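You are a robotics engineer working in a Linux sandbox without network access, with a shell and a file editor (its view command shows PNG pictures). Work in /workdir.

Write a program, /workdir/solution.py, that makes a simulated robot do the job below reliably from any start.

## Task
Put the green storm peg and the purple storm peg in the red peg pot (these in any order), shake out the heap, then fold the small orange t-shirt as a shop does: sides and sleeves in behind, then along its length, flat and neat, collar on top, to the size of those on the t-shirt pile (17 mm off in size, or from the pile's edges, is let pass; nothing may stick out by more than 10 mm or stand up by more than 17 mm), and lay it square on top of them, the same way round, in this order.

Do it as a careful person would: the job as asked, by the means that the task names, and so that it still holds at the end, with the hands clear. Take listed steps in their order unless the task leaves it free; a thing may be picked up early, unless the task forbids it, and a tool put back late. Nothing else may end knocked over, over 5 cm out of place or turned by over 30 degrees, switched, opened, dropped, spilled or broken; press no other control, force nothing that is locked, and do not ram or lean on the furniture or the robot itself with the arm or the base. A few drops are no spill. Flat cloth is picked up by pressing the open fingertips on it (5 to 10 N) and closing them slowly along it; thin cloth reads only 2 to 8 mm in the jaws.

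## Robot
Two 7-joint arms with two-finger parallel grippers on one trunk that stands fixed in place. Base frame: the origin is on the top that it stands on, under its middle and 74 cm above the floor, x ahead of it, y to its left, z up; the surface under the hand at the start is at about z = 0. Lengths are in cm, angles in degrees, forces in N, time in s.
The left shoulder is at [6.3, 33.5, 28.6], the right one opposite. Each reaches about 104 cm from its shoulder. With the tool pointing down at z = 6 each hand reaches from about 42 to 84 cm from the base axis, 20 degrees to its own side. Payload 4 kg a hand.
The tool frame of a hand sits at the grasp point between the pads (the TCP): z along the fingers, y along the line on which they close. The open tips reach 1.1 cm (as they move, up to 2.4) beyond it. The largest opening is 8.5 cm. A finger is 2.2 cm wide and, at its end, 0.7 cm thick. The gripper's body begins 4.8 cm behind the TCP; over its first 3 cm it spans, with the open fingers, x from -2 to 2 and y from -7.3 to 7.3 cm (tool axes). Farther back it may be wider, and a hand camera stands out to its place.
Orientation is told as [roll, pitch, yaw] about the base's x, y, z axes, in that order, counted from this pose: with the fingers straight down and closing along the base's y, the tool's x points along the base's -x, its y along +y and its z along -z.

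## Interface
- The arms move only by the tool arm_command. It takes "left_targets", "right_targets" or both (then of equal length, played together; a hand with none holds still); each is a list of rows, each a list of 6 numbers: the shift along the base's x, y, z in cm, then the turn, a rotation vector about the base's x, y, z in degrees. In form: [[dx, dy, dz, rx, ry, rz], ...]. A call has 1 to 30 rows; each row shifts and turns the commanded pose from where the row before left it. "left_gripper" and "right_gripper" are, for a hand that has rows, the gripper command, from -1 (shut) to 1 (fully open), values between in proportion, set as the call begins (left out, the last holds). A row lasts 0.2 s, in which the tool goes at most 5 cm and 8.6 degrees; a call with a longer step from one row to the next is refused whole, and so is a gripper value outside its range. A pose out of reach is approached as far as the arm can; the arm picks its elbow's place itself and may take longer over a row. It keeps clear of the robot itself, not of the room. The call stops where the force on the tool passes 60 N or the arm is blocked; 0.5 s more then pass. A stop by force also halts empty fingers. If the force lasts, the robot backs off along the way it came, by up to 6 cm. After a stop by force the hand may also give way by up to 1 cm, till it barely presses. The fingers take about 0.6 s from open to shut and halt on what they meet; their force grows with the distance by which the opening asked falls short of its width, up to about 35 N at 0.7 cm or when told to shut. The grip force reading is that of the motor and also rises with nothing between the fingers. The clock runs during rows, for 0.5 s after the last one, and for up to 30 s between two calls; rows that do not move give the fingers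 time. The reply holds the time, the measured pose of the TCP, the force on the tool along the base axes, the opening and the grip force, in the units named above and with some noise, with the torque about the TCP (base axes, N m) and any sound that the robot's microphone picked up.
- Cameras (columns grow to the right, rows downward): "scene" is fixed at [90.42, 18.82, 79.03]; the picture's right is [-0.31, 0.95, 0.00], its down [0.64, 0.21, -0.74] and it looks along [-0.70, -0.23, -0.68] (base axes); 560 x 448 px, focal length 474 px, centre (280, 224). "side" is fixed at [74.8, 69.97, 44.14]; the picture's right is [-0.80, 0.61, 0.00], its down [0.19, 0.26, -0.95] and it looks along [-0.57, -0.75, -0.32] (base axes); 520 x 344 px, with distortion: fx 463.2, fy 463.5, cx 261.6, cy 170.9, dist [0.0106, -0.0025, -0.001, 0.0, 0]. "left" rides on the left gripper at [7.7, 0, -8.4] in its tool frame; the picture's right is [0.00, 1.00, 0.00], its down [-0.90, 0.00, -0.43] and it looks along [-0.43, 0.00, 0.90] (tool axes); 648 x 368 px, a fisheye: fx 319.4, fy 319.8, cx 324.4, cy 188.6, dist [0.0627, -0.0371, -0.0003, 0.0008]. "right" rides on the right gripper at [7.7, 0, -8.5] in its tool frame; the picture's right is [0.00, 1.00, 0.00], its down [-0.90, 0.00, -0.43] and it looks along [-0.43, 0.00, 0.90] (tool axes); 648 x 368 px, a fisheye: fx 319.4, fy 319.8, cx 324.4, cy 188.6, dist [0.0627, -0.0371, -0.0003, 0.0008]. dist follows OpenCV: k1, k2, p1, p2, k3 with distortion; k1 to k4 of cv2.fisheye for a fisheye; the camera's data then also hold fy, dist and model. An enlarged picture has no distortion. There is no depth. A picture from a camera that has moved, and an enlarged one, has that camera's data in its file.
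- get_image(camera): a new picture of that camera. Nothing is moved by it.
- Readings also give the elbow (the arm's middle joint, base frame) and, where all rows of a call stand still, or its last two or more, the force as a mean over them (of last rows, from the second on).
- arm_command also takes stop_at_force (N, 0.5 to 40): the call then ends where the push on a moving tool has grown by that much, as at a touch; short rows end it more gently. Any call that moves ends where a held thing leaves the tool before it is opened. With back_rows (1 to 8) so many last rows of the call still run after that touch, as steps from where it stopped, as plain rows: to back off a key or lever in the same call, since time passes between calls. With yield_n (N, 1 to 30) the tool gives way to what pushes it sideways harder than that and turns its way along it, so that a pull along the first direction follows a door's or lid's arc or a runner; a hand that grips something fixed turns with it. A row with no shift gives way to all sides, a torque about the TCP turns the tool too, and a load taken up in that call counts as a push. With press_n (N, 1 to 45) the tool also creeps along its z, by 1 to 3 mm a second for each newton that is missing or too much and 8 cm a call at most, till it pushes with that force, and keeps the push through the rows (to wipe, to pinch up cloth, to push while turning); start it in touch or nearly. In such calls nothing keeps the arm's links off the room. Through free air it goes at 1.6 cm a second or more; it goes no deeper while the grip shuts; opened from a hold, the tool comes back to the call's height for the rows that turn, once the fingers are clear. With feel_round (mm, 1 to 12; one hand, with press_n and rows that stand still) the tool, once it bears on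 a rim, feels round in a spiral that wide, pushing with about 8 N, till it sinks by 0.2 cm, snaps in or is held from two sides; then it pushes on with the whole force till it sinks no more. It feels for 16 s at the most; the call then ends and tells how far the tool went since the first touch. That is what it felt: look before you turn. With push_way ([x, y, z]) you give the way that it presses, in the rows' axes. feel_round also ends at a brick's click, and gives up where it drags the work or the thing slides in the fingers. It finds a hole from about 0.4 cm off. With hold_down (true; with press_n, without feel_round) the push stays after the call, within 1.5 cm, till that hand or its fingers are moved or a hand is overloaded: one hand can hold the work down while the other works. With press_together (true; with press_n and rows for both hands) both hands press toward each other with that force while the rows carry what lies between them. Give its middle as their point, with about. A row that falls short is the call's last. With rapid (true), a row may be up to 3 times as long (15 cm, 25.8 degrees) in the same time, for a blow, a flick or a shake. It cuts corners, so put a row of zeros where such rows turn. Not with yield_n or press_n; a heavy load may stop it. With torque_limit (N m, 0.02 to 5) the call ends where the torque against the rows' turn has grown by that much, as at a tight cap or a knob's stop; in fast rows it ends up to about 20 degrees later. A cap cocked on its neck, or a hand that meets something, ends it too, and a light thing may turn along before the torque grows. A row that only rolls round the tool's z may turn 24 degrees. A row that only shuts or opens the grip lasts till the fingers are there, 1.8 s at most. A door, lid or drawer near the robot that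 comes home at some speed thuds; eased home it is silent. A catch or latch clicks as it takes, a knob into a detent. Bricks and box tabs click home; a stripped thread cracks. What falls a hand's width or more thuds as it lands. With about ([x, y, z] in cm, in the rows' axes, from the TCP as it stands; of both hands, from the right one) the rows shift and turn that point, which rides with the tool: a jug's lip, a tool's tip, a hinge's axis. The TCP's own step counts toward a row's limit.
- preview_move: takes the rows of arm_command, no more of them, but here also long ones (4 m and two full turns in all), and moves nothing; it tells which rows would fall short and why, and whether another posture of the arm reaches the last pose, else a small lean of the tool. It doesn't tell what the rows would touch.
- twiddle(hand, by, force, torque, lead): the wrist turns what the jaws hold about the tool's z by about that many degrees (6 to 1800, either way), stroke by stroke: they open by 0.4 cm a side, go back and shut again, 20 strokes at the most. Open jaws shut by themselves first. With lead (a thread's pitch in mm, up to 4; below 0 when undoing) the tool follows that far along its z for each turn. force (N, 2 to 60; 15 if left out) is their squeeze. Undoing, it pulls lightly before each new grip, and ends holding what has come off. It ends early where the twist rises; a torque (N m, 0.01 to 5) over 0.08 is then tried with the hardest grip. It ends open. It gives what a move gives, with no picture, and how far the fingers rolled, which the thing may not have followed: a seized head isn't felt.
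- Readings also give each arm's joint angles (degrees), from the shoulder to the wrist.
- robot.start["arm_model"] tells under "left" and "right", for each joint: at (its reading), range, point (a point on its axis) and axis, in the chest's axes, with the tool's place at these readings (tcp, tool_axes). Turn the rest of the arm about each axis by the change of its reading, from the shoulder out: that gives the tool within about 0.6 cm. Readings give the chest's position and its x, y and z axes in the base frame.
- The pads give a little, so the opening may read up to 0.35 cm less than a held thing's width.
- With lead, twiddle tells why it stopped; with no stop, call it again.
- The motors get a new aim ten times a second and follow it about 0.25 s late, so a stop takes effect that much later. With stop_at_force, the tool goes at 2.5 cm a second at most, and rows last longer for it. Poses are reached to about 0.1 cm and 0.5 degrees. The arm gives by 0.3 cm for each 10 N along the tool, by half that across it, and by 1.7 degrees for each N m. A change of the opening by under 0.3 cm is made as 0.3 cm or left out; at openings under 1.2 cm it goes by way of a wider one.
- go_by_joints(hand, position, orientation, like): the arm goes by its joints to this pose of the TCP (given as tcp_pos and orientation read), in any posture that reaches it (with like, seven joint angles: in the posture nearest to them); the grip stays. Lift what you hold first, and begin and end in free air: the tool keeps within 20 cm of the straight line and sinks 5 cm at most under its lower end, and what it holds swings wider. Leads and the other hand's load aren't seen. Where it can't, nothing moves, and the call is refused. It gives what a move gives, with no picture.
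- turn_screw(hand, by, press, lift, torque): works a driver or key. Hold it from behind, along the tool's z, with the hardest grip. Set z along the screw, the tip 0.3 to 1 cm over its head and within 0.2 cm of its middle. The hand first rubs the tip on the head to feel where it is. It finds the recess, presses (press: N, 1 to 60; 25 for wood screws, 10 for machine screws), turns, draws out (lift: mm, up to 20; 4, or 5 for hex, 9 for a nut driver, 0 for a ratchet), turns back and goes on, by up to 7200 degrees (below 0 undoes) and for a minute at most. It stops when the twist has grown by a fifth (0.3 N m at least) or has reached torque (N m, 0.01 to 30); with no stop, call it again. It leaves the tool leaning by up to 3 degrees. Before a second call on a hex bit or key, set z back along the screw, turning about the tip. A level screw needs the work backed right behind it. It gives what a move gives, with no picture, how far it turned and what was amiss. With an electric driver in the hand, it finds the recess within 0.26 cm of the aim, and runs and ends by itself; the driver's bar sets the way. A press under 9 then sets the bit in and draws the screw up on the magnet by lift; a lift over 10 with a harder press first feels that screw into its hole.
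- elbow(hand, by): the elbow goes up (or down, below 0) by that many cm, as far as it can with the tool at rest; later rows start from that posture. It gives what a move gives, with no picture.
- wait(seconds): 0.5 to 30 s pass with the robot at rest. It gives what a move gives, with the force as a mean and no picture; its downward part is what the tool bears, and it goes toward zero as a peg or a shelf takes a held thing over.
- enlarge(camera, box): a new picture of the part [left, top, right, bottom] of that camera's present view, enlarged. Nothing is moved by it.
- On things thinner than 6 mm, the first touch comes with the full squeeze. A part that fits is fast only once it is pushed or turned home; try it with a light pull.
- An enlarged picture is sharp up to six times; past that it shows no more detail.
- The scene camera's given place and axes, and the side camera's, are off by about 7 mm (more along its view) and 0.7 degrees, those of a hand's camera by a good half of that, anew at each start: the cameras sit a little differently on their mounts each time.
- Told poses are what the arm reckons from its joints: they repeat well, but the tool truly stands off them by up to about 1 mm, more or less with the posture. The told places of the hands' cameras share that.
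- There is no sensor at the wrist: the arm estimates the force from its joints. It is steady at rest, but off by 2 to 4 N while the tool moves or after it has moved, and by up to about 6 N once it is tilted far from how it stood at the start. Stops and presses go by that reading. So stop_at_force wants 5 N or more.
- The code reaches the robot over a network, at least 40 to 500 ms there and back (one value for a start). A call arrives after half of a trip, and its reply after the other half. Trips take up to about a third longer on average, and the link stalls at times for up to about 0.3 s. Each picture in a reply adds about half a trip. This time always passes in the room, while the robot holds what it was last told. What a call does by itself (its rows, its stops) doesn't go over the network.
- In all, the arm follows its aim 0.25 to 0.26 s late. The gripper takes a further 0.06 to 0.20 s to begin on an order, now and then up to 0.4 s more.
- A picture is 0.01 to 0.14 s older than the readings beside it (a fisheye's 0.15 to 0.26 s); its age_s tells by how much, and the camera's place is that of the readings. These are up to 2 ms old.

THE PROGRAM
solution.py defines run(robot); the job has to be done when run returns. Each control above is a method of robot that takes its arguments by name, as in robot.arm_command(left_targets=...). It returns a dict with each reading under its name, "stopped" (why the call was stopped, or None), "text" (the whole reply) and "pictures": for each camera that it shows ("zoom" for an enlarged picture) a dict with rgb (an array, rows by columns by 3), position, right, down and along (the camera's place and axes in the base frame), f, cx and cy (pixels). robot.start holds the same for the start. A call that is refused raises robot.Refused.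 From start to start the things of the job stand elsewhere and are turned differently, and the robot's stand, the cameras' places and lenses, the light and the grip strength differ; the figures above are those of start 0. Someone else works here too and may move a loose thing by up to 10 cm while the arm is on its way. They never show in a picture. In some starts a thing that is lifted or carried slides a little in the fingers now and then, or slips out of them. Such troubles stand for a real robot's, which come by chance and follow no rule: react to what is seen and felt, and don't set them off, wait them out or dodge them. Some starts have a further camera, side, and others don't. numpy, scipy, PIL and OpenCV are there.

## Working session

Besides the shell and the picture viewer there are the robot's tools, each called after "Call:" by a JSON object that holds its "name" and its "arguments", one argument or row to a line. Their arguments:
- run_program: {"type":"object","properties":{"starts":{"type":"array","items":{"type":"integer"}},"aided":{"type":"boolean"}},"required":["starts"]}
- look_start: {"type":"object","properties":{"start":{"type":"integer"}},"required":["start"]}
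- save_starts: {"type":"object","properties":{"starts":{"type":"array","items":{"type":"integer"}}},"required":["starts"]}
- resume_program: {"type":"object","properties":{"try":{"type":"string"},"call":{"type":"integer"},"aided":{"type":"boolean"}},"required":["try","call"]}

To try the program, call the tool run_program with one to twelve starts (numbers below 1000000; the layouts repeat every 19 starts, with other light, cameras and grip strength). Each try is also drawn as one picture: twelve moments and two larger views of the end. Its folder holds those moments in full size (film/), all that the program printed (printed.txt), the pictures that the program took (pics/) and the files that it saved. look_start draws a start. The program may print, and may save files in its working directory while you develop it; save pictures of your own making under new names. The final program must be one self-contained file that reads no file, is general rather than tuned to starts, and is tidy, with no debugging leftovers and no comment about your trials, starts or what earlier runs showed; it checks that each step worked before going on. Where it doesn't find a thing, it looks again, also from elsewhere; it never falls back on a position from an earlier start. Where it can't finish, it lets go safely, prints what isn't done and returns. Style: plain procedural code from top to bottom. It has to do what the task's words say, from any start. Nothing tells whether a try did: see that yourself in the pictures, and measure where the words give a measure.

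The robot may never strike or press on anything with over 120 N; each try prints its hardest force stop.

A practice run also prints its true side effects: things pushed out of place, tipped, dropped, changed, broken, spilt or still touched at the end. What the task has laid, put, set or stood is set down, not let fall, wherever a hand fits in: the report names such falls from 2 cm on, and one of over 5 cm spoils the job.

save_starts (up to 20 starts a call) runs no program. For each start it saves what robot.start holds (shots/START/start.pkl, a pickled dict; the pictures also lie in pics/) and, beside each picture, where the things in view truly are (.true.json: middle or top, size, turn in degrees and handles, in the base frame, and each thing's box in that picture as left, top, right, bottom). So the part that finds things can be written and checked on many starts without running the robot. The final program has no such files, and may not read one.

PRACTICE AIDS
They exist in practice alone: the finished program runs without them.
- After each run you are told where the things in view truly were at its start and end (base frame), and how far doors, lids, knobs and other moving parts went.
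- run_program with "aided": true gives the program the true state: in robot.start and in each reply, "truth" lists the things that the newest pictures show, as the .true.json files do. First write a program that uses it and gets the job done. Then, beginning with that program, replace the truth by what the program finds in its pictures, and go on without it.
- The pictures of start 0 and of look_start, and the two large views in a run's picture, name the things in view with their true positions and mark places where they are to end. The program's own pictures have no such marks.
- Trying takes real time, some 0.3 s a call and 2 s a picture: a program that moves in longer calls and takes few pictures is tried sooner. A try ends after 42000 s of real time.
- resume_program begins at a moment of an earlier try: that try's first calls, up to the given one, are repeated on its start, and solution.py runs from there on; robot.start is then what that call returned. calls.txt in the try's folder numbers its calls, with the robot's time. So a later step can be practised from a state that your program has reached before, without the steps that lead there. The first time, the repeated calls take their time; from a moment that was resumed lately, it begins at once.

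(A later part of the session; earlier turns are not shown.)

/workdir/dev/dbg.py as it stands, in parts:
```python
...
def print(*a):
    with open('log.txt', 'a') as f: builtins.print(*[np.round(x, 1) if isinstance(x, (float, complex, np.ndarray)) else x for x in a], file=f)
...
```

Call:
{"name": "run_program", "arguments": {
  "starts": [857,858,862,867,874,879,888,891,899,903,906,911],
  "aided": true
}}

```text
start 857: the program ran to its end; ended at 545 s after 262 calls; force stops 0; side effects: none; picture: runs/023_start857/film.png
truly, at the start (base frame, cm): green storm peg middle [39.1, -28.3, 1.2], turned -96.0 degrees; red peg pot middle [23.2, -25.0, 3.4], turned 168.0 degrees; purple storm peg middle [33.2, -27.1, 1.2], turned -110.0 degrees; small orange t-shirt middle [29.2, 3.1, 3.0], its own corners (two of the hem, then the upper outer ends) [[30.0, -3.9, 0.2], [29.4, 1.6, 0.1], [39.4, 6.8, 0.1], [21.7, -2.8, 0.1]], the middle of its top edge [31.9, 11.8, 0.4], 20% lying open; peg tray middle [29.8, -26.4, 0.6], turned 78.0 degrees
truly, at the end (base frame, cm): green storm peg middle [23.6, -24.6, 1.6], turned -150.0 degrees; red peg pot middle [23.5, -24.8, 3.4], turned 173.0 degrees; purple storm peg middle [24.1, -24.7, 3.2], turned -154.0 degrees; small orange t-shirt middle [36.1, 49.1, 7.4], its own corners (two of the hem, then the upper outer ends) [[27.6, 49.8, 7.1], [29.3, 52.7, 6.8], [33.8, 48.3, 6.8], [33.7, 49.6, 7.5]], the middle of its top edge [25.3, 52.9, 6.4], 27% lying open; folded yellow t-shirt middle [35.3, 49.3, 5.2], turned 69.0 degrees; folded green t-shirt middle [35.8, 49.0, 3.1], turned 70.0 degrees; folded blue t-shirt middle [35.2, 49.8, 1.0], turned 68.0 degrees

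start 858: the program ran to its end; ended at 579 s after 299 calls; force stops 0; side effects: none; picture: runs/023_start858/film.png
truly, at the start (base frame, cm): green storm peg middle [41.9, -29.6, 1.2], turned -98.0 degrees; red peg pot middle [26.1, -25.6, 3.4], turned 166.0 degrees; purple storm peg middle [36.1, -28.1, 1.2], turned -112.0 degrees; small orange t-shirt middle [29.2, 3.1, 3.0], its own corners (two of the hem, then the upper outer ends) [[30.0, -3.9, 0.2], [29.4, 1.6, 0.1], [39.4, 6.8, 0.1], [21.7, -2.8, 0.1]], the middle of its top edge [31.9, 11.8, 0.4], 20% lying open; peg tray middle [32.7, -27.3, 0.6], turned 76.0 degrees
truly, at the end (base frame, cm): green storm peg middle [26.4, -25.8, 1.6], turned -161.0 degrees; red peg pot middle [26.1, -25.6, 3.4], turned 166.0 degrees; purple storm peg middle [25.9, -25.8, 3.2], turned -160.0 degrees; small orange t-shirt middle [28.8, 48.7, 7.4], its own corners (two of the hem, then the upper outer ends) [[21.6, 46.7, 7.1], [21.9, 53.3, 7.4], [27.2, 44.6, 7.2], [26.5, 52.7, 8.2]], the middle of its top edge [16.9, 48.7, 7.1], 28% lying open; folded yellow t-shirt middle [28.0, 48.7, 5.2], turned 92.0 degrees; folded green t-shirt middle [28.4, 48.2, 3.1], turned 94.0 degrees; folded blue t-shirt middle [27.0, 48.4, 1.0], turned 92.0 degrees

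start 862: the program ran to its end; ended at 594 s after 303 calls; force stops 0; side effects: none; picture: runs/023_start862/film.png
truly, at the start (base frame, cm): green storm peg middle [41.1, -23.4, 1.2], turned -64.0 degrees; red peg pot middle [25.7, -28.9, 3.4], turned -160.0 degrees; purple storm peg middle [35.4, -25.4, 1.2], turned -78.0 degrees; small orange t-shirt middle [29.2, 3.1, 3.0], its own corners (two of the hem, then the upper outer ends) [[30.0, -3.9, 0.2], [29.4, 1.6, 0.1], [39.4, 6.8, 0.1], [21.7, -2.8, 0.1]], the middle of its top edge [31.9, 11.8, 0.4], 20% lying open; peg tray middle [32.1, -26.6, 0.6], turned 110.0 degrees
truly, at the end (base frame, cm): green storm peg middle [26.8, -28.2, 1.6], turned 12.0 degrees; red peg pot middle [26.8, -28.0, 3.4], turned -160.0 degrees; purple storm peg middle [26.8, -27.9, 3.2], turned -171.0 degrees; small orange t-shirt middle [39.9, 9.7, 0.1], its own corners (two of the hem, then the upper outer ends) [[18.5, -8.1, 1.0], [17.2, 23.6, 0.3], [49.1, 29.2, 0.1], [52.2, -13.5, 0.6]], the middle of its top edge [55.5, 11.8, -5.1], 88% lying open; folded yellow t-shirt middle [30.9, 50.2, 5.2], turned 85.0 degrees; folded green t-shirt middle [31.3, 49.6, 3.1], turned 88.0 degrees

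start 867: the program ran to its end; ended at 819 s after 393 calls; force stops 0; side effects: none; picture: runs/023_start867/film.png
truly, at the start (base frame, cm): green storm peg middle [46.6, -36.2, 1.2], turned -92.0 degrees; red peg pot middle [30.4, -34.0, 3.4], turned 172.0 degrees; purple storm peg middle [40.6, -35.4, 1.2], turned -106.0 degrees; small orange t-shirt middle [34.2, -6.8, 3.0], its own corners (two of the hem, then the upper outer ends) [[35.0, -13.9, 0.2], [34.4, -8.4, 0.1], [44.4, -3.2, 0.1], [26.7, -12.8, 0.1]], the middle of its top edge [36.9, 1.8, 0.4], 20% lying open; peg tray middle [37.1, -34.9, 0.6], turned 82.0 degrees
truly, at the end (base frame, cm): green storm peg middle [30.9, -34.0, 1.6], turned -2.0 degrees; red peg pot middle [30.4, -34.0, 3.4], turned 172.0 degrees; purple storm peg middle [30.8, -33.8, 3.2], turned 176.0 degrees; small orange t-shirt middle [36.2, 42.8, 7.3], its own corners (two of the hem, then the upper outer ends) [[30.3, 39.6, 7.2], [32.0, 44.9, 7.1], [32.8, 38.0, 7.1], [34.5, 43.5, 7.5]], the middle of its top edge [24.2, 41.9, 5.4], 28% lying open; folded yellow t-shirt middle [36.0, 42.7, 5.2], turned 93.0 degrees; folded green t-shirt middle [36.5, 42.6, 3.1], turned 94.0 degrees; folded blue t-shirt middle [35.1, 43.1, 1.0], turned 92.0 degrees

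start 874: the program ran to its end; ended at 420 s after 233 calls; force stops 0; side effects: none; picture: runs/023_start874/film.png
truly, at the start (base frame, cm): green storm peg middle [48.3, -31.7, 1.2], turned -92.0 degrees; red peg pot middle [32.2, -29.5, 3.4], turned 172.0 degrees; purple storm peg middle [42.4, -30.9, 1.2], turned -106.0 degrees; small orange t-shirt middle [36.8, -3.6, 3.0], its own corners (two of the hem, then the upper outer ends) [[36.0, 3.5, 0.2], [36.6, -2.0, 0.1], [26.6, -7.2, 0.1], [44.3, 2.4, 0.1]], the middle of its top edge [34.1, -12.2, 0.4], 20% lying open; peg tray middle [38.9, -30.4, 0.6], turned 82.0 degrees; folded yellow t-shirt middle [37.2, 46.9, 5.2], turned 85.0 degrees
truly, at the end (base frame, cm): green storm peg middle [31.6, -29.9, 1.6], turned -173.0 degrees; red peg pot middle [32.1, -29.4, 3.4], turned 172.0 degrees; purple storm peg middle [31.5, -29.5, 3.2], turned -170.0 degrees; small orange t-shirt middle [38.7, 46.9, 7.3], its own corners (two of the hem, then the upper outer ends) [[30.4, 44.7, 7.4], [29.9, 51.8, 7.2], [36.2, 45.3, 6.7], [35.3, 46.9, 7.1]], the middle of its top edge [27.4, 45.4, 6.9], 28% lying open; folded yellow t-shirt middle [37.3, 47.0, 5.2], turned 85.0 degrees; folded green t-shirt middle [37.8, 46.8, 3.1], turned 86.0 degrees; folded blue t-shirt middle [36.8, 48.0, 1.0], turned 84.0 degrees

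start 879: the program ran to its end; ended at 641 s after 308 calls; force stops 0; side effects: none; picture: runs/023_start879/film.png
truly, at the start (base frame, cm): green storm peg middle [44.0, -26.4, 1.2], turned -91.0 degrees; red peg pot middle [27.8, -24.3, 3.4], turned 173.0 degrees; purple storm peg middle [38.0, -25.6, 1.2], turned -105.0 degrees; small orange t-shirt middle [34.2, -1.9, 3.0], its own corners (two of the hem, then the upper outer ends) [[35.0, -8.9, 0.2], [34.4, -3.4, 0.1], [44.4, 1.8, 0.1], [26.7, -7.8, 0.1]], the middle of its top edge [36.9, 6.8, 0.4], 20% lying open; peg tray middle [34.5, -25.2, 0.6], turned 83.0 degrees; folded yellow t-shirt middle [39.8, 42.4, 5.2], turned 94.0 degrees
truly, at the end (base frame, cm): green storm peg middle [28.2, -24.3, 1.6], turned -158.0 degrees; red peg pot middle [27.8, -24.3, 3.4], turned 173.0 degrees; purple storm peg middle [27.6, -24.5, 3.2], turned -159.0 degrees; small orange t-shirt middle [42.7, 44.3, 7.3], its own corners (two of the hem, then the upper outer ends) [[47.0, 53.6, 2.7], [32.7, 45.1, 7.0], [39.8, 41.0, 6.3], [41.0, 43.9, 8.1]], the middle of its top edge [30.7, 43.7, 6.4], 30% lying open; folded yellow t-shirt middle [40.1, 42.6, 5.2], turned 94.0 degrees; folded green t-shirt middle [40.5, 42.4, 3.1], turned 95.0 degrees; folded blue t-shirt middle [39.1, 42.8, 1.0], turned 93.0 degrees

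start 888: the program ran to its end; ended at 759 s after 375 calls; force stops 0; side effects: none; picture: runs/023_start888/film.png
truly, at the start (base frame, cm): green storm peg middle [42.5, -38.6, 1.2], turned -100.0 degrees; red peg pot middle [26.8, -34.0, 3.4], turned 164.0 degrees; purple storm peg middle [36.7, -36.9, 1.2], turned -114.0 degrees; small orange t-shirt middle [29.2, -6.9, 3.0], its own corners (two of the hem, then the upper outer ends) [[30.0, -13.9, 0.2], [29.4, -8.4, 0.1], [39.4, -3.2, 0.1], [21.7, -12.8, 0.1]], the middle of its top edge [31.9, 1.8, 0.4], 20% lying open; peg tray middle [33.4, -36.0, 0.6], turned 74.0 degrees
truly, at the end (base frame, cm): green storm peg middle [26.5, -33.2, 1.6], turned 0.0 degrees; red peg pot middle [26.9, -33.7, 3.4], turned 164.0 degrees; purple storm peg middle [26.6, -33.9, 3.2], turned 179.0 degrees; small orange t-shirt middle [31.9, 41.2, 7.4], its own corners (two of the hem, then the upper outer ends) [[22.5, 41.6, 7.5], [26.0, 44.6, 7.3], [34.0, 41.4, 7.8], [31.1, 43.3, 8.0]], the middle of its top edge [21.9, 44.0, 7.6], 27% lying open; folded yellow t-shirt middle [31.2, 41.8, 5.2], turned 79.0 degrees; folded green t-shirt middle [31.7, 41.5, 3.1], turned 80.0 degrees; folded blue t-shirt middle [30.9, 43.0, 1.0], turned 78.0 degrees

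start 891: the program ran to its end; ended at 404 s after 216 calls; force stops 0; side effects: none; picture: runs/023_start891/film.png
truly, at the start (base frame, cm): green storm peg middle [40.3, -25.3, 1.2], turned -76.0 degrees; red peg pot middle [24.2, -27.6, 3.4], turned -172.0 degrees; purple storm peg middle [34.4, -26.1, 1.2], turned -90.0 degrees; small orange t-shirt middle [31.8, 1.4, 3.0], its own corners (two of the hem, then the upper outer ends) [[31.0, 8.5, 0.2], [31.6, 3.0, 0.1], [21.6, -2.2, 0.1], [39.3, 7.4, 0.1]], the middle of its top edge [29.1, -7.2, 0.4], 20% lying open; peg tray middle [30.9, -26.6, 0.6], turned 98.0 degrees; folded yellow t-shirt middle [28.6, 47.4, 5.2], turned 83.0 degrees; folded green t-shirt middle [29.2, 47.2, 3.1], turned 85.0 degrees; folded blue t-shirt middle [28.2, 48.6, 1.0], turned 82.0 degrees
truly, at the end (base frame, cm): green storm peg middle [24.2, -27.2, 1.6], turned 19.0 degrees; red peg pot middle [24.1, -27.3, 3.4], turned -170.0 degrees; purple storm peg middle [24.2, -27.5, 3.2], turned -165.0 degrees; small orange t-shirt middle [22.9, 48.4, 7.0], its own corners (two of the hem, then the upper outer ends) [[20.3, 45.4, 7.2], [21.3, 49.4, 7.0], [24.2, 44.7, 7.3], [22.1, 50.6, 8.1]], the middle of its top edge [16.2, 50.5, 0.3], 23% lying open; folded yellow t-shirt middle [28.5, 47.4, 5.2], turned 83.0 degrees; folded green t-shirt middle [29.2, 47.2, 3.1], turned 85.0 degrees; folded blue t-shirt middle [28.2, 48.6, 1.0], turned 82.0 degrees

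start 899: the program ran to its end; ended at 511 s after 255 calls; force stops 0; side effects: none; picture: runs/023_start899/film.png
truly, at the start (base frame, cm): green storm peg middle [37.5, -32.2, 1.2], turned -78.0 degrees; red peg pot middle [21.3, -33.8, 3.4], turned -174.0 degrees; purple storm peg middle [31.5, -32.8, 1.2], turned -92.0 degrees; small orange t-shirt middle [29.2, -1.8, 3.0], its own corners (two of the hem, then the upper outer ends) [[30.0, -8.9, 0.2], [29.4, -3.4, 0.1], [39.4, 1.8, 0.1], [21.7, -7.8, 0.1]], the middle of its top edge [31.9, 6.8, 0.4], 20% lying open; peg tray middle [28.0, -33.1, 0.6], turned 96.0 degrees
truly, at the end (base frame, cm): green storm peg middle [21.5, -33.6, 1.6], turned -3.0 degrees; red peg pot middle [21.7, -33.7, 3.4], turned -177.0 degrees; purple storm peg middle [21.9, -34.0, 3.2], turned 0.0 degrees; small orange t-shirt middle [34.1, 44.0, 7.4], its own corners (two of the hem, then the upper outer ends) [[26.9, 38.2, 7.2], [27.1, 42.4, 7.1], [34.1, 43.5, 6.7], [33.8, 44.2, 7.8]], the middle of its top edge [24.9, 39.1, 6.4], 28% lying open; folded yellow t-shirt middle [32.7, 43.4, 5.2], turned 113.0 degrees; folded green t-shirt middle [33.2, 43.5, 3.1], turned 114.0 degrees; folded blue t-shirt middle [32.0, 43.9, 1.0], turned 112.0 degrees

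start 903: the program ran to its end; ended at 603 s after 275 calls; force stops 0; side effects: none; picture: runs/023_start903/film.png
truly, at the start (base frame, cm): green storm peg middle [38.3, -36.5, 1.2], turned -95.0 degrees; red peg pot middle [22.3, -33.4, 3.4], turned 169.0 degrees; purple storm peg middle [32.4, -35.4, 1.2], turned -109.0 degrees; small orange t-shirt middle [31.8, -8.6, 3.0], its own corners (two of the hem, then the upper outer ends) [[31.0, -1.5, 0.2], [31.6, -7.0, 0.1], [21.6, -12.2, 0.1], [39.3, -2.6, 0.1]], the middle of its top edge [29.1, -17.2, 0.4], 20% lying open; peg tray middle [29.0, -34.7, 0.6], turned 79.0 degrees
truly, at the end (base frame, cm): green storm peg middle [22.4, -33.7, 1.6], turned -4.0 degrees; red peg pot middle [22.3, -33.4, 3.4], turned 169.0 degrees; purple storm peg middle [22.7, -33.3, 3.2], turned -179.0 degrees; small orange t-shirt middle [28.2, 46.0, 7.4], its own corners (two of the hem, then the upper outer ends) [[22.7, 40.6, 7.2], [21.5, 44.6, 7.3], [28.2, 47.2, 6.7], [25.2, 47.8, 8.1]], the middle of its top edge [19.5, 41.4, 6.4], 28% lying open; folded yellow t-shirt middle [28.5, 45.6, 5.2], turned 105.0 degrees; folded green t-shirt middle [28.9, 45.6, 3.1], turned 106.0 degrees; folded blue t-shirt middle [27.6, 45.5, 1.0], turned 104.0 degrees

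start 906: the program ran to its end; ended at 559 s after 282 calls; force stops 0; side effects: none; picture: runs/023_start906/film.png
truly, at the start (base frame, cm): green storm peg middle [39.4, -27.9, 1.2], turned -99.0 degrees; red peg pot middle [23.6, -23.6, 3.4], turned 165.0 degrees; purple storm peg middle [33.6, -26.3, 1.2], turned -113.0 degrees; small orange t-shirt middle [31.8, 1.4, 3.0], its own corners (two of the hem, then the upper outer ends) [[31.0, 8.5, 0.2], [31.6, 3.0, 0.1], [21.6, -2.2, 0.1], [39.3, 7.4, 0.1]], the middle of its top edge [29.1, -7.2, 0.4], 20% lying open; peg tray middle [30.2, -25.4, 0.6], turned 75.0 degrees
truly, at the end (base frame, cm): green storm peg middle [23.8, -23.4, 1.6], turned -150.0 degrees; red peg pot middle [23.7, -23.4, 3.4], turned 165.0 degrees; purple storm peg middle [24.0, -23.2, 3.2], turned -149.0 degrees; small orange t-shirt middle [28.1, 49.6, 7.4], its own corners (two of the hem, then the upper outer ends) [[21.3, 52.0, 7.5], [21.2, 55.6, 7.1], [26.3, 48.0, 7.1], [26.7, 49.0, 8.2]], the middle of its top edge [18.9, 53.5, 6.4], 27% lying open; folded yellow t-shirt middle [28.4, 50.5, 5.2], turned 71.0 degrees; folded green t-shirt middle [28.8, 50.2, 3.1], turned 72.0 degrees; folded blue t-shirt middle [28.2, 51.1, 1.0], turned 69.0 degrees

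start 911: the program ran to its end; ended at 454 s after 241 calls; force stops 0; side effects: none; picture: runs/023_start911/film.png
truly, at the start (base frame, cm): green storm peg middle [44.8, -28.3, 1.2], turned -65.0 degrees; red peg pot middle [29.3, -33.6, 3.4], turned -161.0 degrees; purple storm peg middle [39.1, -30.3, 1.2], turned -79.0 degrees; small orange t-shirt middle [34.2, -6.9, 3.0], its own corners (two of the hem, then the upper outer ends) [[35.0, -13.9, 0.2], [34.4, -8.4, 0.1], [44.4, -3.2, 0.1], [26.7, -12.8, 0.1]], the middle of its top edge [36.9, 1.8, 0.4], 20% lying open; peg tray middle [35.8, -31.4, 0.6], turned 109.0 degrees; folded yellow t-shirt middle [40.5, 37.3, 5.2], turned 99.0 degrees; folded green t-shirt middle [41.1, 37.3, 3.1], turned 100.0 degrees; folded blue t-shirt middle [39.7, 37.2, 1.0], turned 97.0 degrees
truly, at the end (base frame, cm): green storm peg middle [29.1, -33.4, 1.6], turned -3.0 degrees; red peg pot middle [29.3, -33.6, 3.4], turned -161.0 degrees; purple storm peg middle [29.5, -33.5, 3.2], turned -2.0 degrees; small orange t-shirt middle [42.7, 38.0, 7.4], its own corners (two of the hem, then the upper outer ends) [[36.2, 34.2, 7.1], [33.4, 38.3, 7.4], [41.8, 34.5, 7.1], [41.9, 39.4, 7.5]], the middle of its top edge [31.7, 35.8, 6.4], 28% lying open; folded yellow t-shirt middle [40.6, 37.3, 5.2], turned 98.0 degrees; folded green t-shirt middle [41.1, 37.3, 3.1], turned 100.0 degrees; folded blue t-shirt middle [39.7, 37.2, 1.0], turned 97.0 degrees
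```

```bash
cd /workdir/dev; cat > sp.py <<'E'
import glob,re,sys
for r in sys.argv[1:]:
  for f in sorted(glob.glob(f'/workdir/runs/{r}_start*/log.txt')):
    out=[]
    for l in open(f):
        w=l.split()
        if not w: continue
        if w[0]=='span': out.append(f's{w[1]}')
        elif w[0]=='neck': out.append(f'N{w[3]}@{w[2]}')
        elif w[0] in('left','right') and w[1]=='tip': out.append(f'k{w[6]}')
        elif w[0]=='fit' and 'area' in w: out.append(f'A{w[4].split(".")[0]}/'+l.split('[')[1].split()[2])
        elif w[0]=='Trying': out.append('!'+w[-1])
        elif w[0]=='missed': out.append('missed')
        elif w[0]=='STATE': out.append('FLAT')
        elif w[0]=='RESULT': out.append(str(list(eval(l[7:].replace('inf','99')).values())))
    print(f[14:26],' '.join(out))
E
python3 sp.py 023; python3 lays.py 023 | cut -c1-200; cd ../runs; for d in 023_start*; do echo $d $(head -1 $d/log.txt | cut -c1-50); grep -h "^ends\|^JUDGE\|^STROKE\|^SLIDE\|^RESULT.*inf" $d/log.txt | sed 's/collar.*top/top/; s/size.*skew/skew/' | cut -c1-200; done
```

```text
023_start857 s52.4 N8.8@-38.6 k44 k30 A1435/1.8 FLAT [0.34, 0.46, 0.5, 0.47, 0.38, 0.28] [0.34, 0.46, 0.5, 0.47, 0.38, 0.28]
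023_start858 s51.8 N6.8@-39.3 k30 k30 A1403/2.7 N14.5@-24.4 k44 k30 A1438/0.7 FLAT [0.15, 0.15, 0.79, 0.59, 0.34, 0.3] [0.15, 0.15, 0.79, 0.59, 0.34, 0.3]
023_start862 s52.8 N4.4@-47.0 k44 k30 A1432/2.8 N9.7@2.0 k30 k30 A1409/3.1 N9.4@2.3 k44 k30 A1379/2.7 N17.4@14.2 !show s51.1 N7.6@46.5 k30 k44 A1271/4.9 N17.5@-9.4 !show s52.4 N6.4@40.7 k30 k44 A1285/5.6 N19.7@-5.5 !show [99]
023_start867 s53.9 N5.7@-48.9 k44 k30 !back s53.6 N10.2@-40.2 k44 k30 A1198/6.4 N20.9@-176.8 !show s53.0 N5.7@-28.9 k44 k44 A1430/1.3 FLAT [0.29, 0.49, 1.91, 0.47, 0.46, 0.22] [0.29, 0.49, 1.91, 0.47, 0.46, 0.22]
023_start874 s52.0 N7.2@-46.2 k44 k30 A1457/1.8 FLAT [0.42, 0.7, 0.42, 0.47, 0.25, 0.31] [0.42, 0.7, 0.42, 0.47, 0.25, 0.31]
023_start879 s52.1 N4.9@-46.5 k44 k30 A1401/3.4 N9.4@-3.1 k44 k30 A1428/4. N8.0@1.4 k44 k30 A1473/1. FLAT [0.86, 1.25, 6.32, 0.59, 0.19, 0.28] [0.86, 1.25, 6.32, 0.59, 0.19, 0.28]
023_start888 s53.3 N14.4@-53.5 k30 k30 A1222/4.8 N18.3@3.7 !show s50.8 N6.6@41.4 k23 k44 A1389/3.8 N10.6@2.1 k44 k44 A1437/3.1 N7.5@5.7 k44 k44 A1454/2.5 N7.9@4.8 k44 k44 A1472/1.2 FLAT [0.37, 0.24, 0.5, 0.53, 0.64, 0.31] [0.37, 0.24, 0.5, 0.53, 0.64, 0.31]
023_start891 s53.2 N5.6@-33.3 k44 k44 A1479/1.4 FLAT [99]
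023_start899 s53.4 N5.2@-39.7 k44 k30 A1444/1.3 FLAT [0.63, 0.81, 0.2, 0.35, 0.21, 0.3] [0.63, 0.81, 0.2, 0.35, 0.21, 0.3]
023_start903 s53.4 N4.6@-45.2 k44 k30 A1415/2.3 N10.4@0.6 k44 k44 A1485/1.2 FLAT [1.32, 1.49, 0.14, 0.53, 0.28, 0.33] [1.32, 1.49, 0.14, 0.53, 0.28, 0.33]
023_start906 s52.1 N5.7@-42.7 k44 k30 A1425/2. N7.3@0.5 k44 k30 A1448/1.8 FLAT [0.57, 0.99, 0.3, 0.47, 0.23, 0.31] [0.57, 0.99, 0.3, 0.47, 0.23, 0.31]
023_start911 s50.8 N3.9@-41.7 k44 k44 A1457/0.9 FLAT [0.23, 0.8, 0.27, 0.35, 0.21, 0.28] [0.23, 0.8, 0.27, 0.35, 0.21, 0.28]
023_857 0 len 23.8 sh 11.0 inner [3.  3.2] outer [10.2 10.4] gw [0.76, 0.79] [0.68, 0.76] hemz [1.9 1.9] end 3.5 first [-2.1 -0.4 -0.9 -0.1] last [ 0.2 -0.7 -0.8  0.3] 1.4
023_858 0 len 24.6 sh 11.4 inner [2. 2.] outer [10.3 10.4] gw [0.85, 0.89] [0.81, 0.85] hemz [1.3 1.2] end 2.8 first [-0.6 -0.7  0.2 -0.2] last [ 0.1 -0.3  0.  -0.2] 2.2
023_867 0 len 25.4 sh 12.0 inner [2.3 2.5] outer [10.7 10.9] gw [0.76, 0.72] [0.76, 0.68] hemz [ 0.4 -1.6] end 3.6 first [ 1.  -1.  -0.2  0.2] last [ 0.7 -0.7 -0.4  0.1] 1.1
023_874 0 len 24.1 sh 11.3 inner [2.7 2.7] outer [10.5 10.5] gw [0.9, 0.9] [0.8, 0.83] hemz [1.6 2.7] end 3.3 first [-0.6  0.8  0.2  0.5] last [-0.6  1.   0.1  0.5] 4.8
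023_879 0 len 23.7 sh 11.2 inner [3.2 3.3] outer [10.4 10.6] gw [0.85, 0.64] [0.75, 0.6] hemz [-21.2   2.4] end 3.6 first [-1.1  1.8 -0.1  1.4] last [-0.8  2.1 -0.3  1.6] 5.5
023_888 0 len 24.2 sh 11.1 inner [2.5 2.6] outer [10.3 10.3] gw [0.88, 0.88] [0.84, 0.84] hemz [ 2.4 -0.3] end 3.2 first [-1.  -0.2  0.4 -0.1] last [-0.3 -0.3  0.  -0.1] 3.3
023_891 0 len 24.7 sh 11.5 inner [1.9 2. ] outer [10.3 10.4] gw [0.96, 0.83] [0.88, 0.81] hemz [2.7 2.7] end 2.8 first [-0.3 -0.9 -0.7 -0. ] last [-0.3 -0.9 -0.7 -0. ] 2.1
023_899 0 len 24.1 sh 11.2 inner [2.9 3. ] outer [10.5 10.6] gw [0.81, 0.75] [0.75, 0.72] hemz [2.1 0.7] end 3.5 first [-1.1  0.   0.3  0.4] last [-1.3  0.2  0.5  0.5] 1.3
023_903 0 len 23.8 sh 10.9 inner [2.9 2.9] outer [10.1 10.1] gw [0.85, 0.8] [0.8, 0.72] hemz [1.7 1.4] end 3.4 first [-1.7  0.2 -0.1  0.5] last [0.2 0.1 0.8 1.4] 10.3
023_906 0 len 23.2 sh 11.0 inner [3. 3.] outer [10.2 10.2] gw [0.77, 0.83] [0.71, 0.77] hemz [1.7 2.9] end 3.3 first [ 1.1 -2.8  0.9 -0.1] last [ 0.6 -2.   0.8 -0.2] -3.7
023_911 0 len 24.4 sh 11.3 inner [2.3 2.2] outer [10.6 10.5] gw [0.73, 0.81] [0.67, 0.76] hemz [0.5 2. ] end 3.0 first [-1.1  0.8 -0.3  0.8] last [-1.3  1.3 -0.2  0.6] 4.5
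023_start857 {'patience': 500, 'gap': 5, 'extra': 0, 'slides':
ends 11.0 pleat 7.9
JUDGE beyond [-2.1 -0.4 -0.9 -0.1] skew 0.0 bulges [0.1 0.3] ledges [1.1 0.6] fold 0.6 top 4.6 2.6 print 35.5 (-6+0.4j)
STROKE 1 4.6
STROKE -1 4.6
JUDGE beyond [-0.1 -0.5 -0.9  0.2] skew 0.0 bulges [0.  0.2] ledges [9. 9.] fold 0.6 top 5.0 2.5 print 35.0 (-5.2+0.1j)
STROKE 1 5.1
JUDGE beyond [ 0.2 -0.6 -0.8  0.2] skew 0.7 bulges [0.1 0.2] ledges [1.  0.6] fold 0.5 top 2.9 2.1 print 35.3 (-4.6+0.1j)
SLIDE 1.2 0 4
JUDGE beyond [-0.2 -0.4 -0.8  0.2] skew -0.4 bulges [0.  0.1] ledges [1.1 0.6] fold 0.8 top 3.4 2.2 print 34.1 (-5.1+0.1j)
SLIDE 1.2j 0 4
JUDGE beyond [-0.1 -0.4 -1.1  0.6] skew -0.6 bulges [0.1 0.2] ledges [0.9 0.6] fold 0.8 top 3.3 2.0 print 33.0 (-5.1-0.6j)
SLIDE 0j 5 4
JUDGE beyond [-0.1 -0.4 -1.1  0.6] skew -0.6 bulges [0.1 0.1] ledges [1.  0.6] fold 0.7 top 3.3 2.1 print 32.6 (-5.1-0.4j)
SLIDE (-1.2-1.2j) -5 4
JUDGE beyond [ 0.2 -0.7 -0.8  0.3] skew 1.4 bulges [0.1 0.3] ledges [1.1 0.6] fold 0.3 top 3.5 2.2 print 31.6 (-4.3+0.1j)
023_start858 {'patience': 500, 'gap': 5, 'extra': 0, 'slides':
ends 11.4 pleat 9.3
JUDGE beyond [-0.6 -0.7  0.2 -0.2] skew 0.0 bulges [0.7 0.4] ledges [2.2 1.5] fold 0.3 top 4.4 2.6 print 35.4 (-4.6+0j)
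STROKE -1 4.4
JUDGE beyond [ 0.  -0.3  0.  -0.2] skew 0.6 bulges [0.8 0.1] ledges [0.6 1. ] fold 0.5 top 3.2 2.1 print 32.1 (-4.5-0.1j)
JUDGE beyond [-0.1 -0.3  0.  -0.2] skew 0.0 bulges [0.7 0.1] ledges [0.6 0.8] fold 0.5 top 3.2 2.1 print 32.7 (-4.6-0.2j)
JUDGE beyond [-0.1 -0.2  0.  -0.1] skew 1.1 bulges [0.8 0.1] ledges [0.6 0.9] fold 0.5 top 3.1 2.1 print 32.8 (-4.7-0.2j)
SLIDE 1.2 0 4
JUDGE beyond [-0.1 -0.2  0.  -0.2] skew 0.0 bulges [0.7 0.1] ledges [0.6 1. ] fold 0.5 top 3.2 2.2 print 32.4 (-5.1-0.2j)
SLIDE 1.2j 0 4
JUDGE beyond [ 0.  -0.2  0.  -0.1] skew 1.3 bulges [0.8 0.1] ledges [0.6 0.8] fold 0.4 top 3.2 2.2 print 31.7 (-5-0.4j)
SLIDE 0j 5 4
JUDGE beyond [ 0.  -0.2  0.  -0.1] skew 1.4 bulges [0.8 0.1] ledges [0.6 0.7] fold 0.4 top 3.3 2.2 print 31.6 (-5-0.4j)
SLIDE (-1.2-1.2j) -5 4
JUDGE beyond [ 0.1 -0.3  0.  -0.2] skew 2.2 bulges [0.9 0.2] ledges [0.6 0.6] fold 0.4 top 3.5 2.3 print 30.0 (-4.3+0.3j)
023_start862 {'patience': 500, 'gap': 5, 'extra': 0, 'slides':
RESULT {'not lie flat': inf}
023_start867 {'patience': 500, 'gap': 5, 'extra': 0, 'slides':
ends 12.0 pleat 9.6
JUDGE beyond [ 1.  -1.  -0.2  0.2] skew 1.9 bulges [0.1 0.9] ledges [2.7 0.6] fold 0.7 top 3.7 2.6 print 51.8 (-2.5-0.9j)
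JUDGE beyond [ 0.8 -0.5 -0.4  0.4] skew 1.2 bulges [0.1 0.6] ledges [2.7 0.6] fold 0.8 top 3.0 2.0 print 46.8 (-2.5-1.4j)
STROKE -1 2.8
JUDGE beyond [ 0.8 -0.5 -0.5  0.1] skew 0.7 bulges [0.  0.5] ledges [2.4 0.6] fold 0.6 top 2.9 2.1 print 44.5 (-2.6-1.4j)
SLIDE 1.2 0 4
JUDGE beyond [ 0.6 -0.4 -0.6  0.2] skew 0.0 bulges [0.  0.6] ledges [0.6 0.6] fold 0.5 top 3.2 2.2 print 41.6 (-3-1.3j)
SLIDE 1.2j 0 4
JUDGE beyond [ 0.5 -0.4 -0.6  0.3] skew -0.7 bulges [0.1 0.7] ledges [2.6 0.6] fold 0.4 top 3.1 2.0 print 49.6 (-2.7-1.6j)
SLIDE 0j 5 4
JUDGE beyond [ 0.6 -0.4 -0.6  0.2] skew -1.1 bulges [0.1 1. ] ledges [2.6 0.6] fold 0.5 top 3.0 2.1 print 45.8 (-2.8-1.5j)
SLIDE (-1.2-1.2j) -5 4
JUDGE beyond [ 0.7 -0.7 -0.4  0.1] skew 1.1 bulges [0.1 0.5] ledges [0.6 0.6] fold 0.5 top 3.0 1.9 print 48.6 (-2.3-1.4j)
023_start874 {'patience': 500, 'gap': 5, 'extra': 1.5, 'slides'
ends 11.3 pleat 8.4
JUDGE beyond [-0.6  0.8  0.2  0.5] skew 4.4 bulges [0.3 0.1] ledges [1.1 0.9] fold 0.5 top 2.9 2.3 print 33.7 (-6.1+1.1j)
JUDGE beyond [-0.6  1.   0.1  0.6] skew 4.9 bulges [0.4 0.1] ledges [0.9 0.6] fold 0.3 top 2.7 1.9 print 32.3 (-6.2+1j)
SLIDE 1.2 0 7
JUDGE beyond [-1.   1.1  0.2  0.6] skew 4.1 bulges [0.4 0.3] ledges [0.8 0.6] fold 0.5 top 2.9 2.0 print 31.8 (-6.5+1.1j)
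SLIDE 1.2j 0 7
JUDGE beyond [-0.7  1.1  0.1  0.8] skew 4.4 bulges [0.4 0.1] ledges [0.8 0.6] fold 0.4 top 2.8 1.9 print 30.8 (-6.4+0.5j)
SLIDE 0j 5 7
JUDGE beyond [-0.7  1.1  0.1  0.8] skew 4.4 bulges [0.4 0.2] ledges [0.9 0.6] fold 0.4 top 2.7 1.9 print 29.9 (-6.5+0.7j)
SLIDE (-1.2-1.2j) -5 7
JUDGE beyond [-0.6  1.   0.1  0.5] skew 4.8 bulges [0.4 0.1] ledges [0.6 0.6] fold 0.5 top 2.8 2.0 print 29.1 (-5.9+1.1j)
023_start879 {'patience': 500, 'gap': 5, 'extra': 1.5, 'slides'
ends 11.2 pleat 7.9
JUDGE beyond [-1.1  1.8 -0.1  1.4] skew 6.3 bulges [0.9 0.7] ledges [8.8 1.5] fold 0.2 top 4.1 2.8 print 36.3 (-6.1-0.3j)
STROKE -1 4.2
JUDGE beyond [-0.7  1.9 -0.   1.4] skew 5.4 bulges [1.  0.3] ledges [6.1 0.7] fold 0.3 top 3.2 2.1 print 35.6 (-5.4-0.7j)
JUDGE beyond [-1.   2.  -0.1  1.5] skew 5.0 bulges [0.9 0.2] ledges [6.6 0.9] fold 0.3 top 3.1 2.1 print 35.7 (-5.7-0.7j)
JUDGE beyond [-1.1  2.1 -0.1  1.6] skew 5.0 bulges [0.9 0.2] ledges [6.8 0.8] fold 0.3 top 3.2 2.2 print 35.7 (-5.8-0.9j)
SLIDE 1.2 0 7
JUDGE beyond [-1.1  2.2 -0.1  1.5] skew 5.4 bulges [0.9 0.1] ledges [8.7 0.7] fold 0.2 top 3.1 2.2 print 35.2 (-5.9-0.9j)
SLIDE 1.2j 0 7
JUDGE beyond [-1.1  2.3 -0.4  1.7] skew 4.8 bulges [1.  0.1] ledges [5.7 1.1] fold 0.4 top 3.3 2.0 print 34.5 (-5.9-1.5j)
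SLIDE 0j 5 7
JUDGE beyond [-1.   2.2 -0.4  1.7] skew 5.0 bulges [1.  0.1] ledges [8.6 0.6] fold 0.2 top 3.2 2.3 print 34.0 (-5.9-1.4j)
SLIDE (-1.2-1.2j) -5 7
JUDGE beyond [-0.8  2.1 -0.3  1.6] skew 5.5 bulges [0.8 0.3] ledges [6.4 1.3] fold 0.1 top 3.5 2.1 print 32.3 (-5.3-0.7j)
023_start888 {'patience': 500, 'gap': 5, 'extra': 1.5, 'slides'
ends 11.1 pleat 8.4
JUDGE beyond [-1.  -0.2  0.4 -0.1] skew -3.1 bulges [0.2 0.9] ledges [6.8 0.6] fold 1.5 top 4.5 2.8 print 33.0 (-6.2+0.7j)
STROKE -1 4.9
JUDGE beyond [-0.4 -0.2  0.1 -0.3] skew 0.0 bulges [0.3 0.2] ledges [1.  0.7] fold 0.9 top 3.1 2.3 print 31.8 (-5.8+0.7j)
SLIDE 1.2 0 7
JUDGE beyond [-0.6 -0.2  0.1 -0.3] skew 0.0 bulges [0.3 0.2] ledges [1.1 0.6] fold 0.8 top 3.4 2.2 print 31.3 (-6.1+0.7j)
SLIDE 1.2j 0 7
JUDGE beyond [-0.6 -0.2 -0.2  0.1] skew 0.0 bulges [0.3 0.2] ledges [2.1 0.6] fold 0.7 top 3.3 2.2 print 29.6 (-6.1+0.1j)
SLIDE 0j 5 7
JUDGE beyond [-0.6 -0.1 -0.1  0.1] skew 2.9 bulges [0.7 0.1] ledges [0.6 0.6] fold 0.5 top 3.4 2.3 print 28.4 (-6.1+0.2j)
SLIDE (-1.2-1.2j) -5 7
JUDGE beyond [-0.3 -0.3  0.  -0.1] skew 3.3 bulges [0.6 0.2] ledges [4.7 0.7] fold 0.5 top 3.2 2.2 print 27.2 (-5.4+0.8j)
023_start891 {'patience': 500, 'gap': 5, 'extra': 1.5, 'slides'
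ends 11.5 pleat 9.5
JUDGE beyond [-0.3 -0.9 -0.7 -0. ] skew 2.1 bulges [0.6 0.4] ledges [0.6 5.8] fold 0.5 top 4.1 2.8 print 37.1 (-3.7+0.1j)
STROKE 1 4.4
STROKE -1 3.8
RESULT {' on the pile': inf}
023_start899 {'patience': 500, 'gap': 7, 'extra': 0.5, 'slides'
ends 11.2 pleat 8.3
JUDGE beyond [-1.1  0.   0.3  0.4] skew 0.0 bulges [0.1 0.3] ledges [0.6 0.6] fold 0.1 top 3.2 2.4 print 33.7 (-6.7+0.3j)
JUDGE beyond [-1.4  0.3  0.3  0.6] skew 0.0 bulges [0.2 0.2] ledges [0.6 0.6] fold 0.3 top 2.8 2.2 print 33.3 (-6.8+0.2j)
SLIDE 1.2 0 11
JUDGE beyond [-1.8  0.4  0.2  0.6] skew 0.0 bulges [0.1 0.2] ledges [0.6 0.6] fold 0.3 top 3.1 2.2 print 33.0 (-7+0.1j)
SLIDE 1.2j 0 11
JUDGE beyond [-1.8  0.5 -0.3  0.8] skew -0.6 bulges [0.1 0.2] ledges [0.6 0.6] fold 0.2 top 3.1 2.3 print 31.5 (-7-0.5j)
SLIDE 0j 5 11
JUDGE beyond [-1.8  0.5 -0.2  0.8] skew -0.7 bulges [0.1 0.2] ledges [0.6 0.6] fold 0.2 top 3.0 2.2 print 31.4 (-7-0.3j)
SLIDE (-1.2-1.2j) -5 11
JUDGE beyond [-1.3  0.2  0.5  0.5] skew 1.3 bulges [0.3 0.2] ledges [0.6 0.7] fold 0.4 top 3.2 2.2 print 29.5 (-6.4+0.2j)
023_start903 {'patience': 500, 'gap': 7, 'extra': 0.5, 'slides'
ends 10.9 pleat 7.9
JUDGE beyond [-1.7  0.2 -0.1  0.5] skew 2.7 bulges [0.1 0.6] ledges [0.6 0.6] fold 0.6 top 3.7 2.6 print 34.6 (-7.2-0.4j)
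STROKE 1 3.4
STROKE -1 3.8
JUDGE beyond [ 0.7 -0.3  0.6  1.6] skew 10.1 bulges [0.1 0.2] ledges [1.2 0.6] fold 0.4 top 3.4 2.4 print 31.1 (-3.1-1.9j)
JUDGE beyond [ 0.5 -0.1  0.6  1.6] skew 10.4 bulges [0.1 0.1] ledges [0.6 0.6] fold 0.4 top 3.0 2.1 print 30.3 (-3.3-1.8j)
SLIDE 1.2 0 11
JUDGE beyond [0.1 0.1 0.5 1.6] skew 10.1 bulges [0.1 0.2] ledges [0.7 0.6] fold 0.4 top 3.2 2.1 print 29.2 (-3.8-1.7j)
SLIDE 1.2j 0 11
JUDGE beyond [0.1 0.1 0.1 1.7] skew 10.0 bulges [0.4 0.2] ledges [0.6 0.6] fold 0.4 top 3.4 2.1 print 27.3 (-3.8-2.2j)
SLIDE 0j 5 11
JUDGE beyond [ 0.1 -0.   0.   1.7] skew 9.5 bulges [0.3 0.2] ledges [0.6 0.6] fold 0.4 top 3.3 2.1 print 27.4 (-3.8-2.1j)
SLIDE (-1.2-1.2j) -5 11
JUDGE beyond [0.2 0.1 0.8 1.4] skew 10.3 bulges [0.2 0.3] ledges [0.6 0.6] fold 0.5 top 3.2 2.4 print 27.0 (-3.1-1.3j)
023_start906 {'patience': 500, 'gap': 7, 'extra': 0.5, 'slides'
ends 11.0 pleat 7.9
JUDGE beyond [ 1.1 -2.8  0.9 -0.1] skew -5.1 bulges [0.2 0.1] ledges [0.7 1. ] fold 0.5 top 5.2 2.4 print 32.1 (-1.8+2.1j)
JUDGE beyond [ 0.8 -2.1  0.8  0.1] skew -5.7 bulges [0.1 0.2] ledges [0.8 0.7] fold 0.5 top 3.4 2.3 print 31.6 (-2.7+1.9j)
JUDGE beyond [ 0.7 -1.7  0.7  0.1] skew -3.9 bulges [0.2 0.2] ledges [0.8 0.7] fold 0.3 top 2.9 2.1 print 32.0 (-2.9+1.8j)
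SLIDE 1.2 0 11
JUDGE beyond [ 0.5 -1.6  0.7  0.1] skew -3.9 bulges [0.2 0.3] ledges [0.9 0.7] fold 0.3 top 3.0 2.1 print 29.7 (-3.3+1.8j)
SLIDE 1.2j 0 11
JUDGE beyond [ 0.5 -1.5  0.5  0.3] skew -3.6 bulges [0.2 0.3] ledges [0.9 0.7] fold 0.4 top 3.0 2.3 print 28.5 (-3.2+1.2j)
SLIDE 0j 5 11
JUDGE beyond [ 0.5 -1.5  0.4  0.4] skew -4.1 bulges [0.2 0.2] ledges [0.8 0.6] fold 0.4 top 3.0 2.3 print 28.1 (-3.2+1.2j)
SLIDE (-1.2-1.2j) -5 11
JUDGE beyond [ 0.6 -2.   0.8 -0.2] skew -3.7 bulges [0.1 0.3] ledges [0.9 1.3] fold 0.6 top 3.3 2.4 print 28.0 (-2.9+1.8j)
023_start911 {'patience': 500, 'gap': 7, 'extra': 0.5, 'slides'
ends 11.3 pleat 9.0
JUDGE beyond [-1.1  0.8 -0.3  0.8] skew 5.3 bulges [0.1 0.2] ledges [0.6 0.9] fold 0.5 top 3.4 2.3 print 36.4 (-6.7-0.6j)
JUDGE beyond [-1.4  1.3 -0.3  0.7] skew 4.5 bulges [0.2 0.3] ledges [0.6 0.8] fold 0.3 top 2.8 2.2 print 35.5 (-6.8-0.6j)
SLIDE 1.2 0 11
JUDGE beyond [-1.8  1.4 -0.2  0.7] skew 3.4 bulges [0.3 0.2] ledges [0.6 0.7] fold 0.2 top 3.0 2.1 print 35.6 (-7-0.5j)
SLIDE 1.2j 0 11
JUDGE beyond [-1.7  1.5 -0.4  0.9] skew 4.8 bulges [0.2 0.3] ledges [0.6 0.6] fold 0.4 top 3.1 2.1 print 33.8 (-7-1.1j)
SLIDE 0j 5 11
JUDGE beyond [-1.6  1.4 -0.4  0.9] skew 3.4 bulges [0.2 0.2] ledges [0.6 0.6] fold 0.3 top 3.1 2.2 print 34.3 (-7-0.9j)
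SLIDE (-1.2-1.2j) -5 11
JUDGE beyond [-1.3  1.3 -0.2  0.6] skew 4.5 bulges [0.3 0.4] ledges [0.6 0.6] fold 0.2 top 3.2 2.2 print 31.9 (-6.6-0.5j)
```

```bash
cd /workdir/dev; python3 rv.py /tmp/a.png 1 023_857:0,1,3 023_858:0,1,4 023_867:0,1,3 023_874:0,1,2 023_879:0,1,4 023_888:0,1,2 023_891:0,1,2 023_899:0,1,2;  python3 rv.py /tmp/b.png 2 023_903:0,1,3 023_906:0,1,3 023_911:0,1,2 023_867:0,1,3
```

```text
(no output)
```

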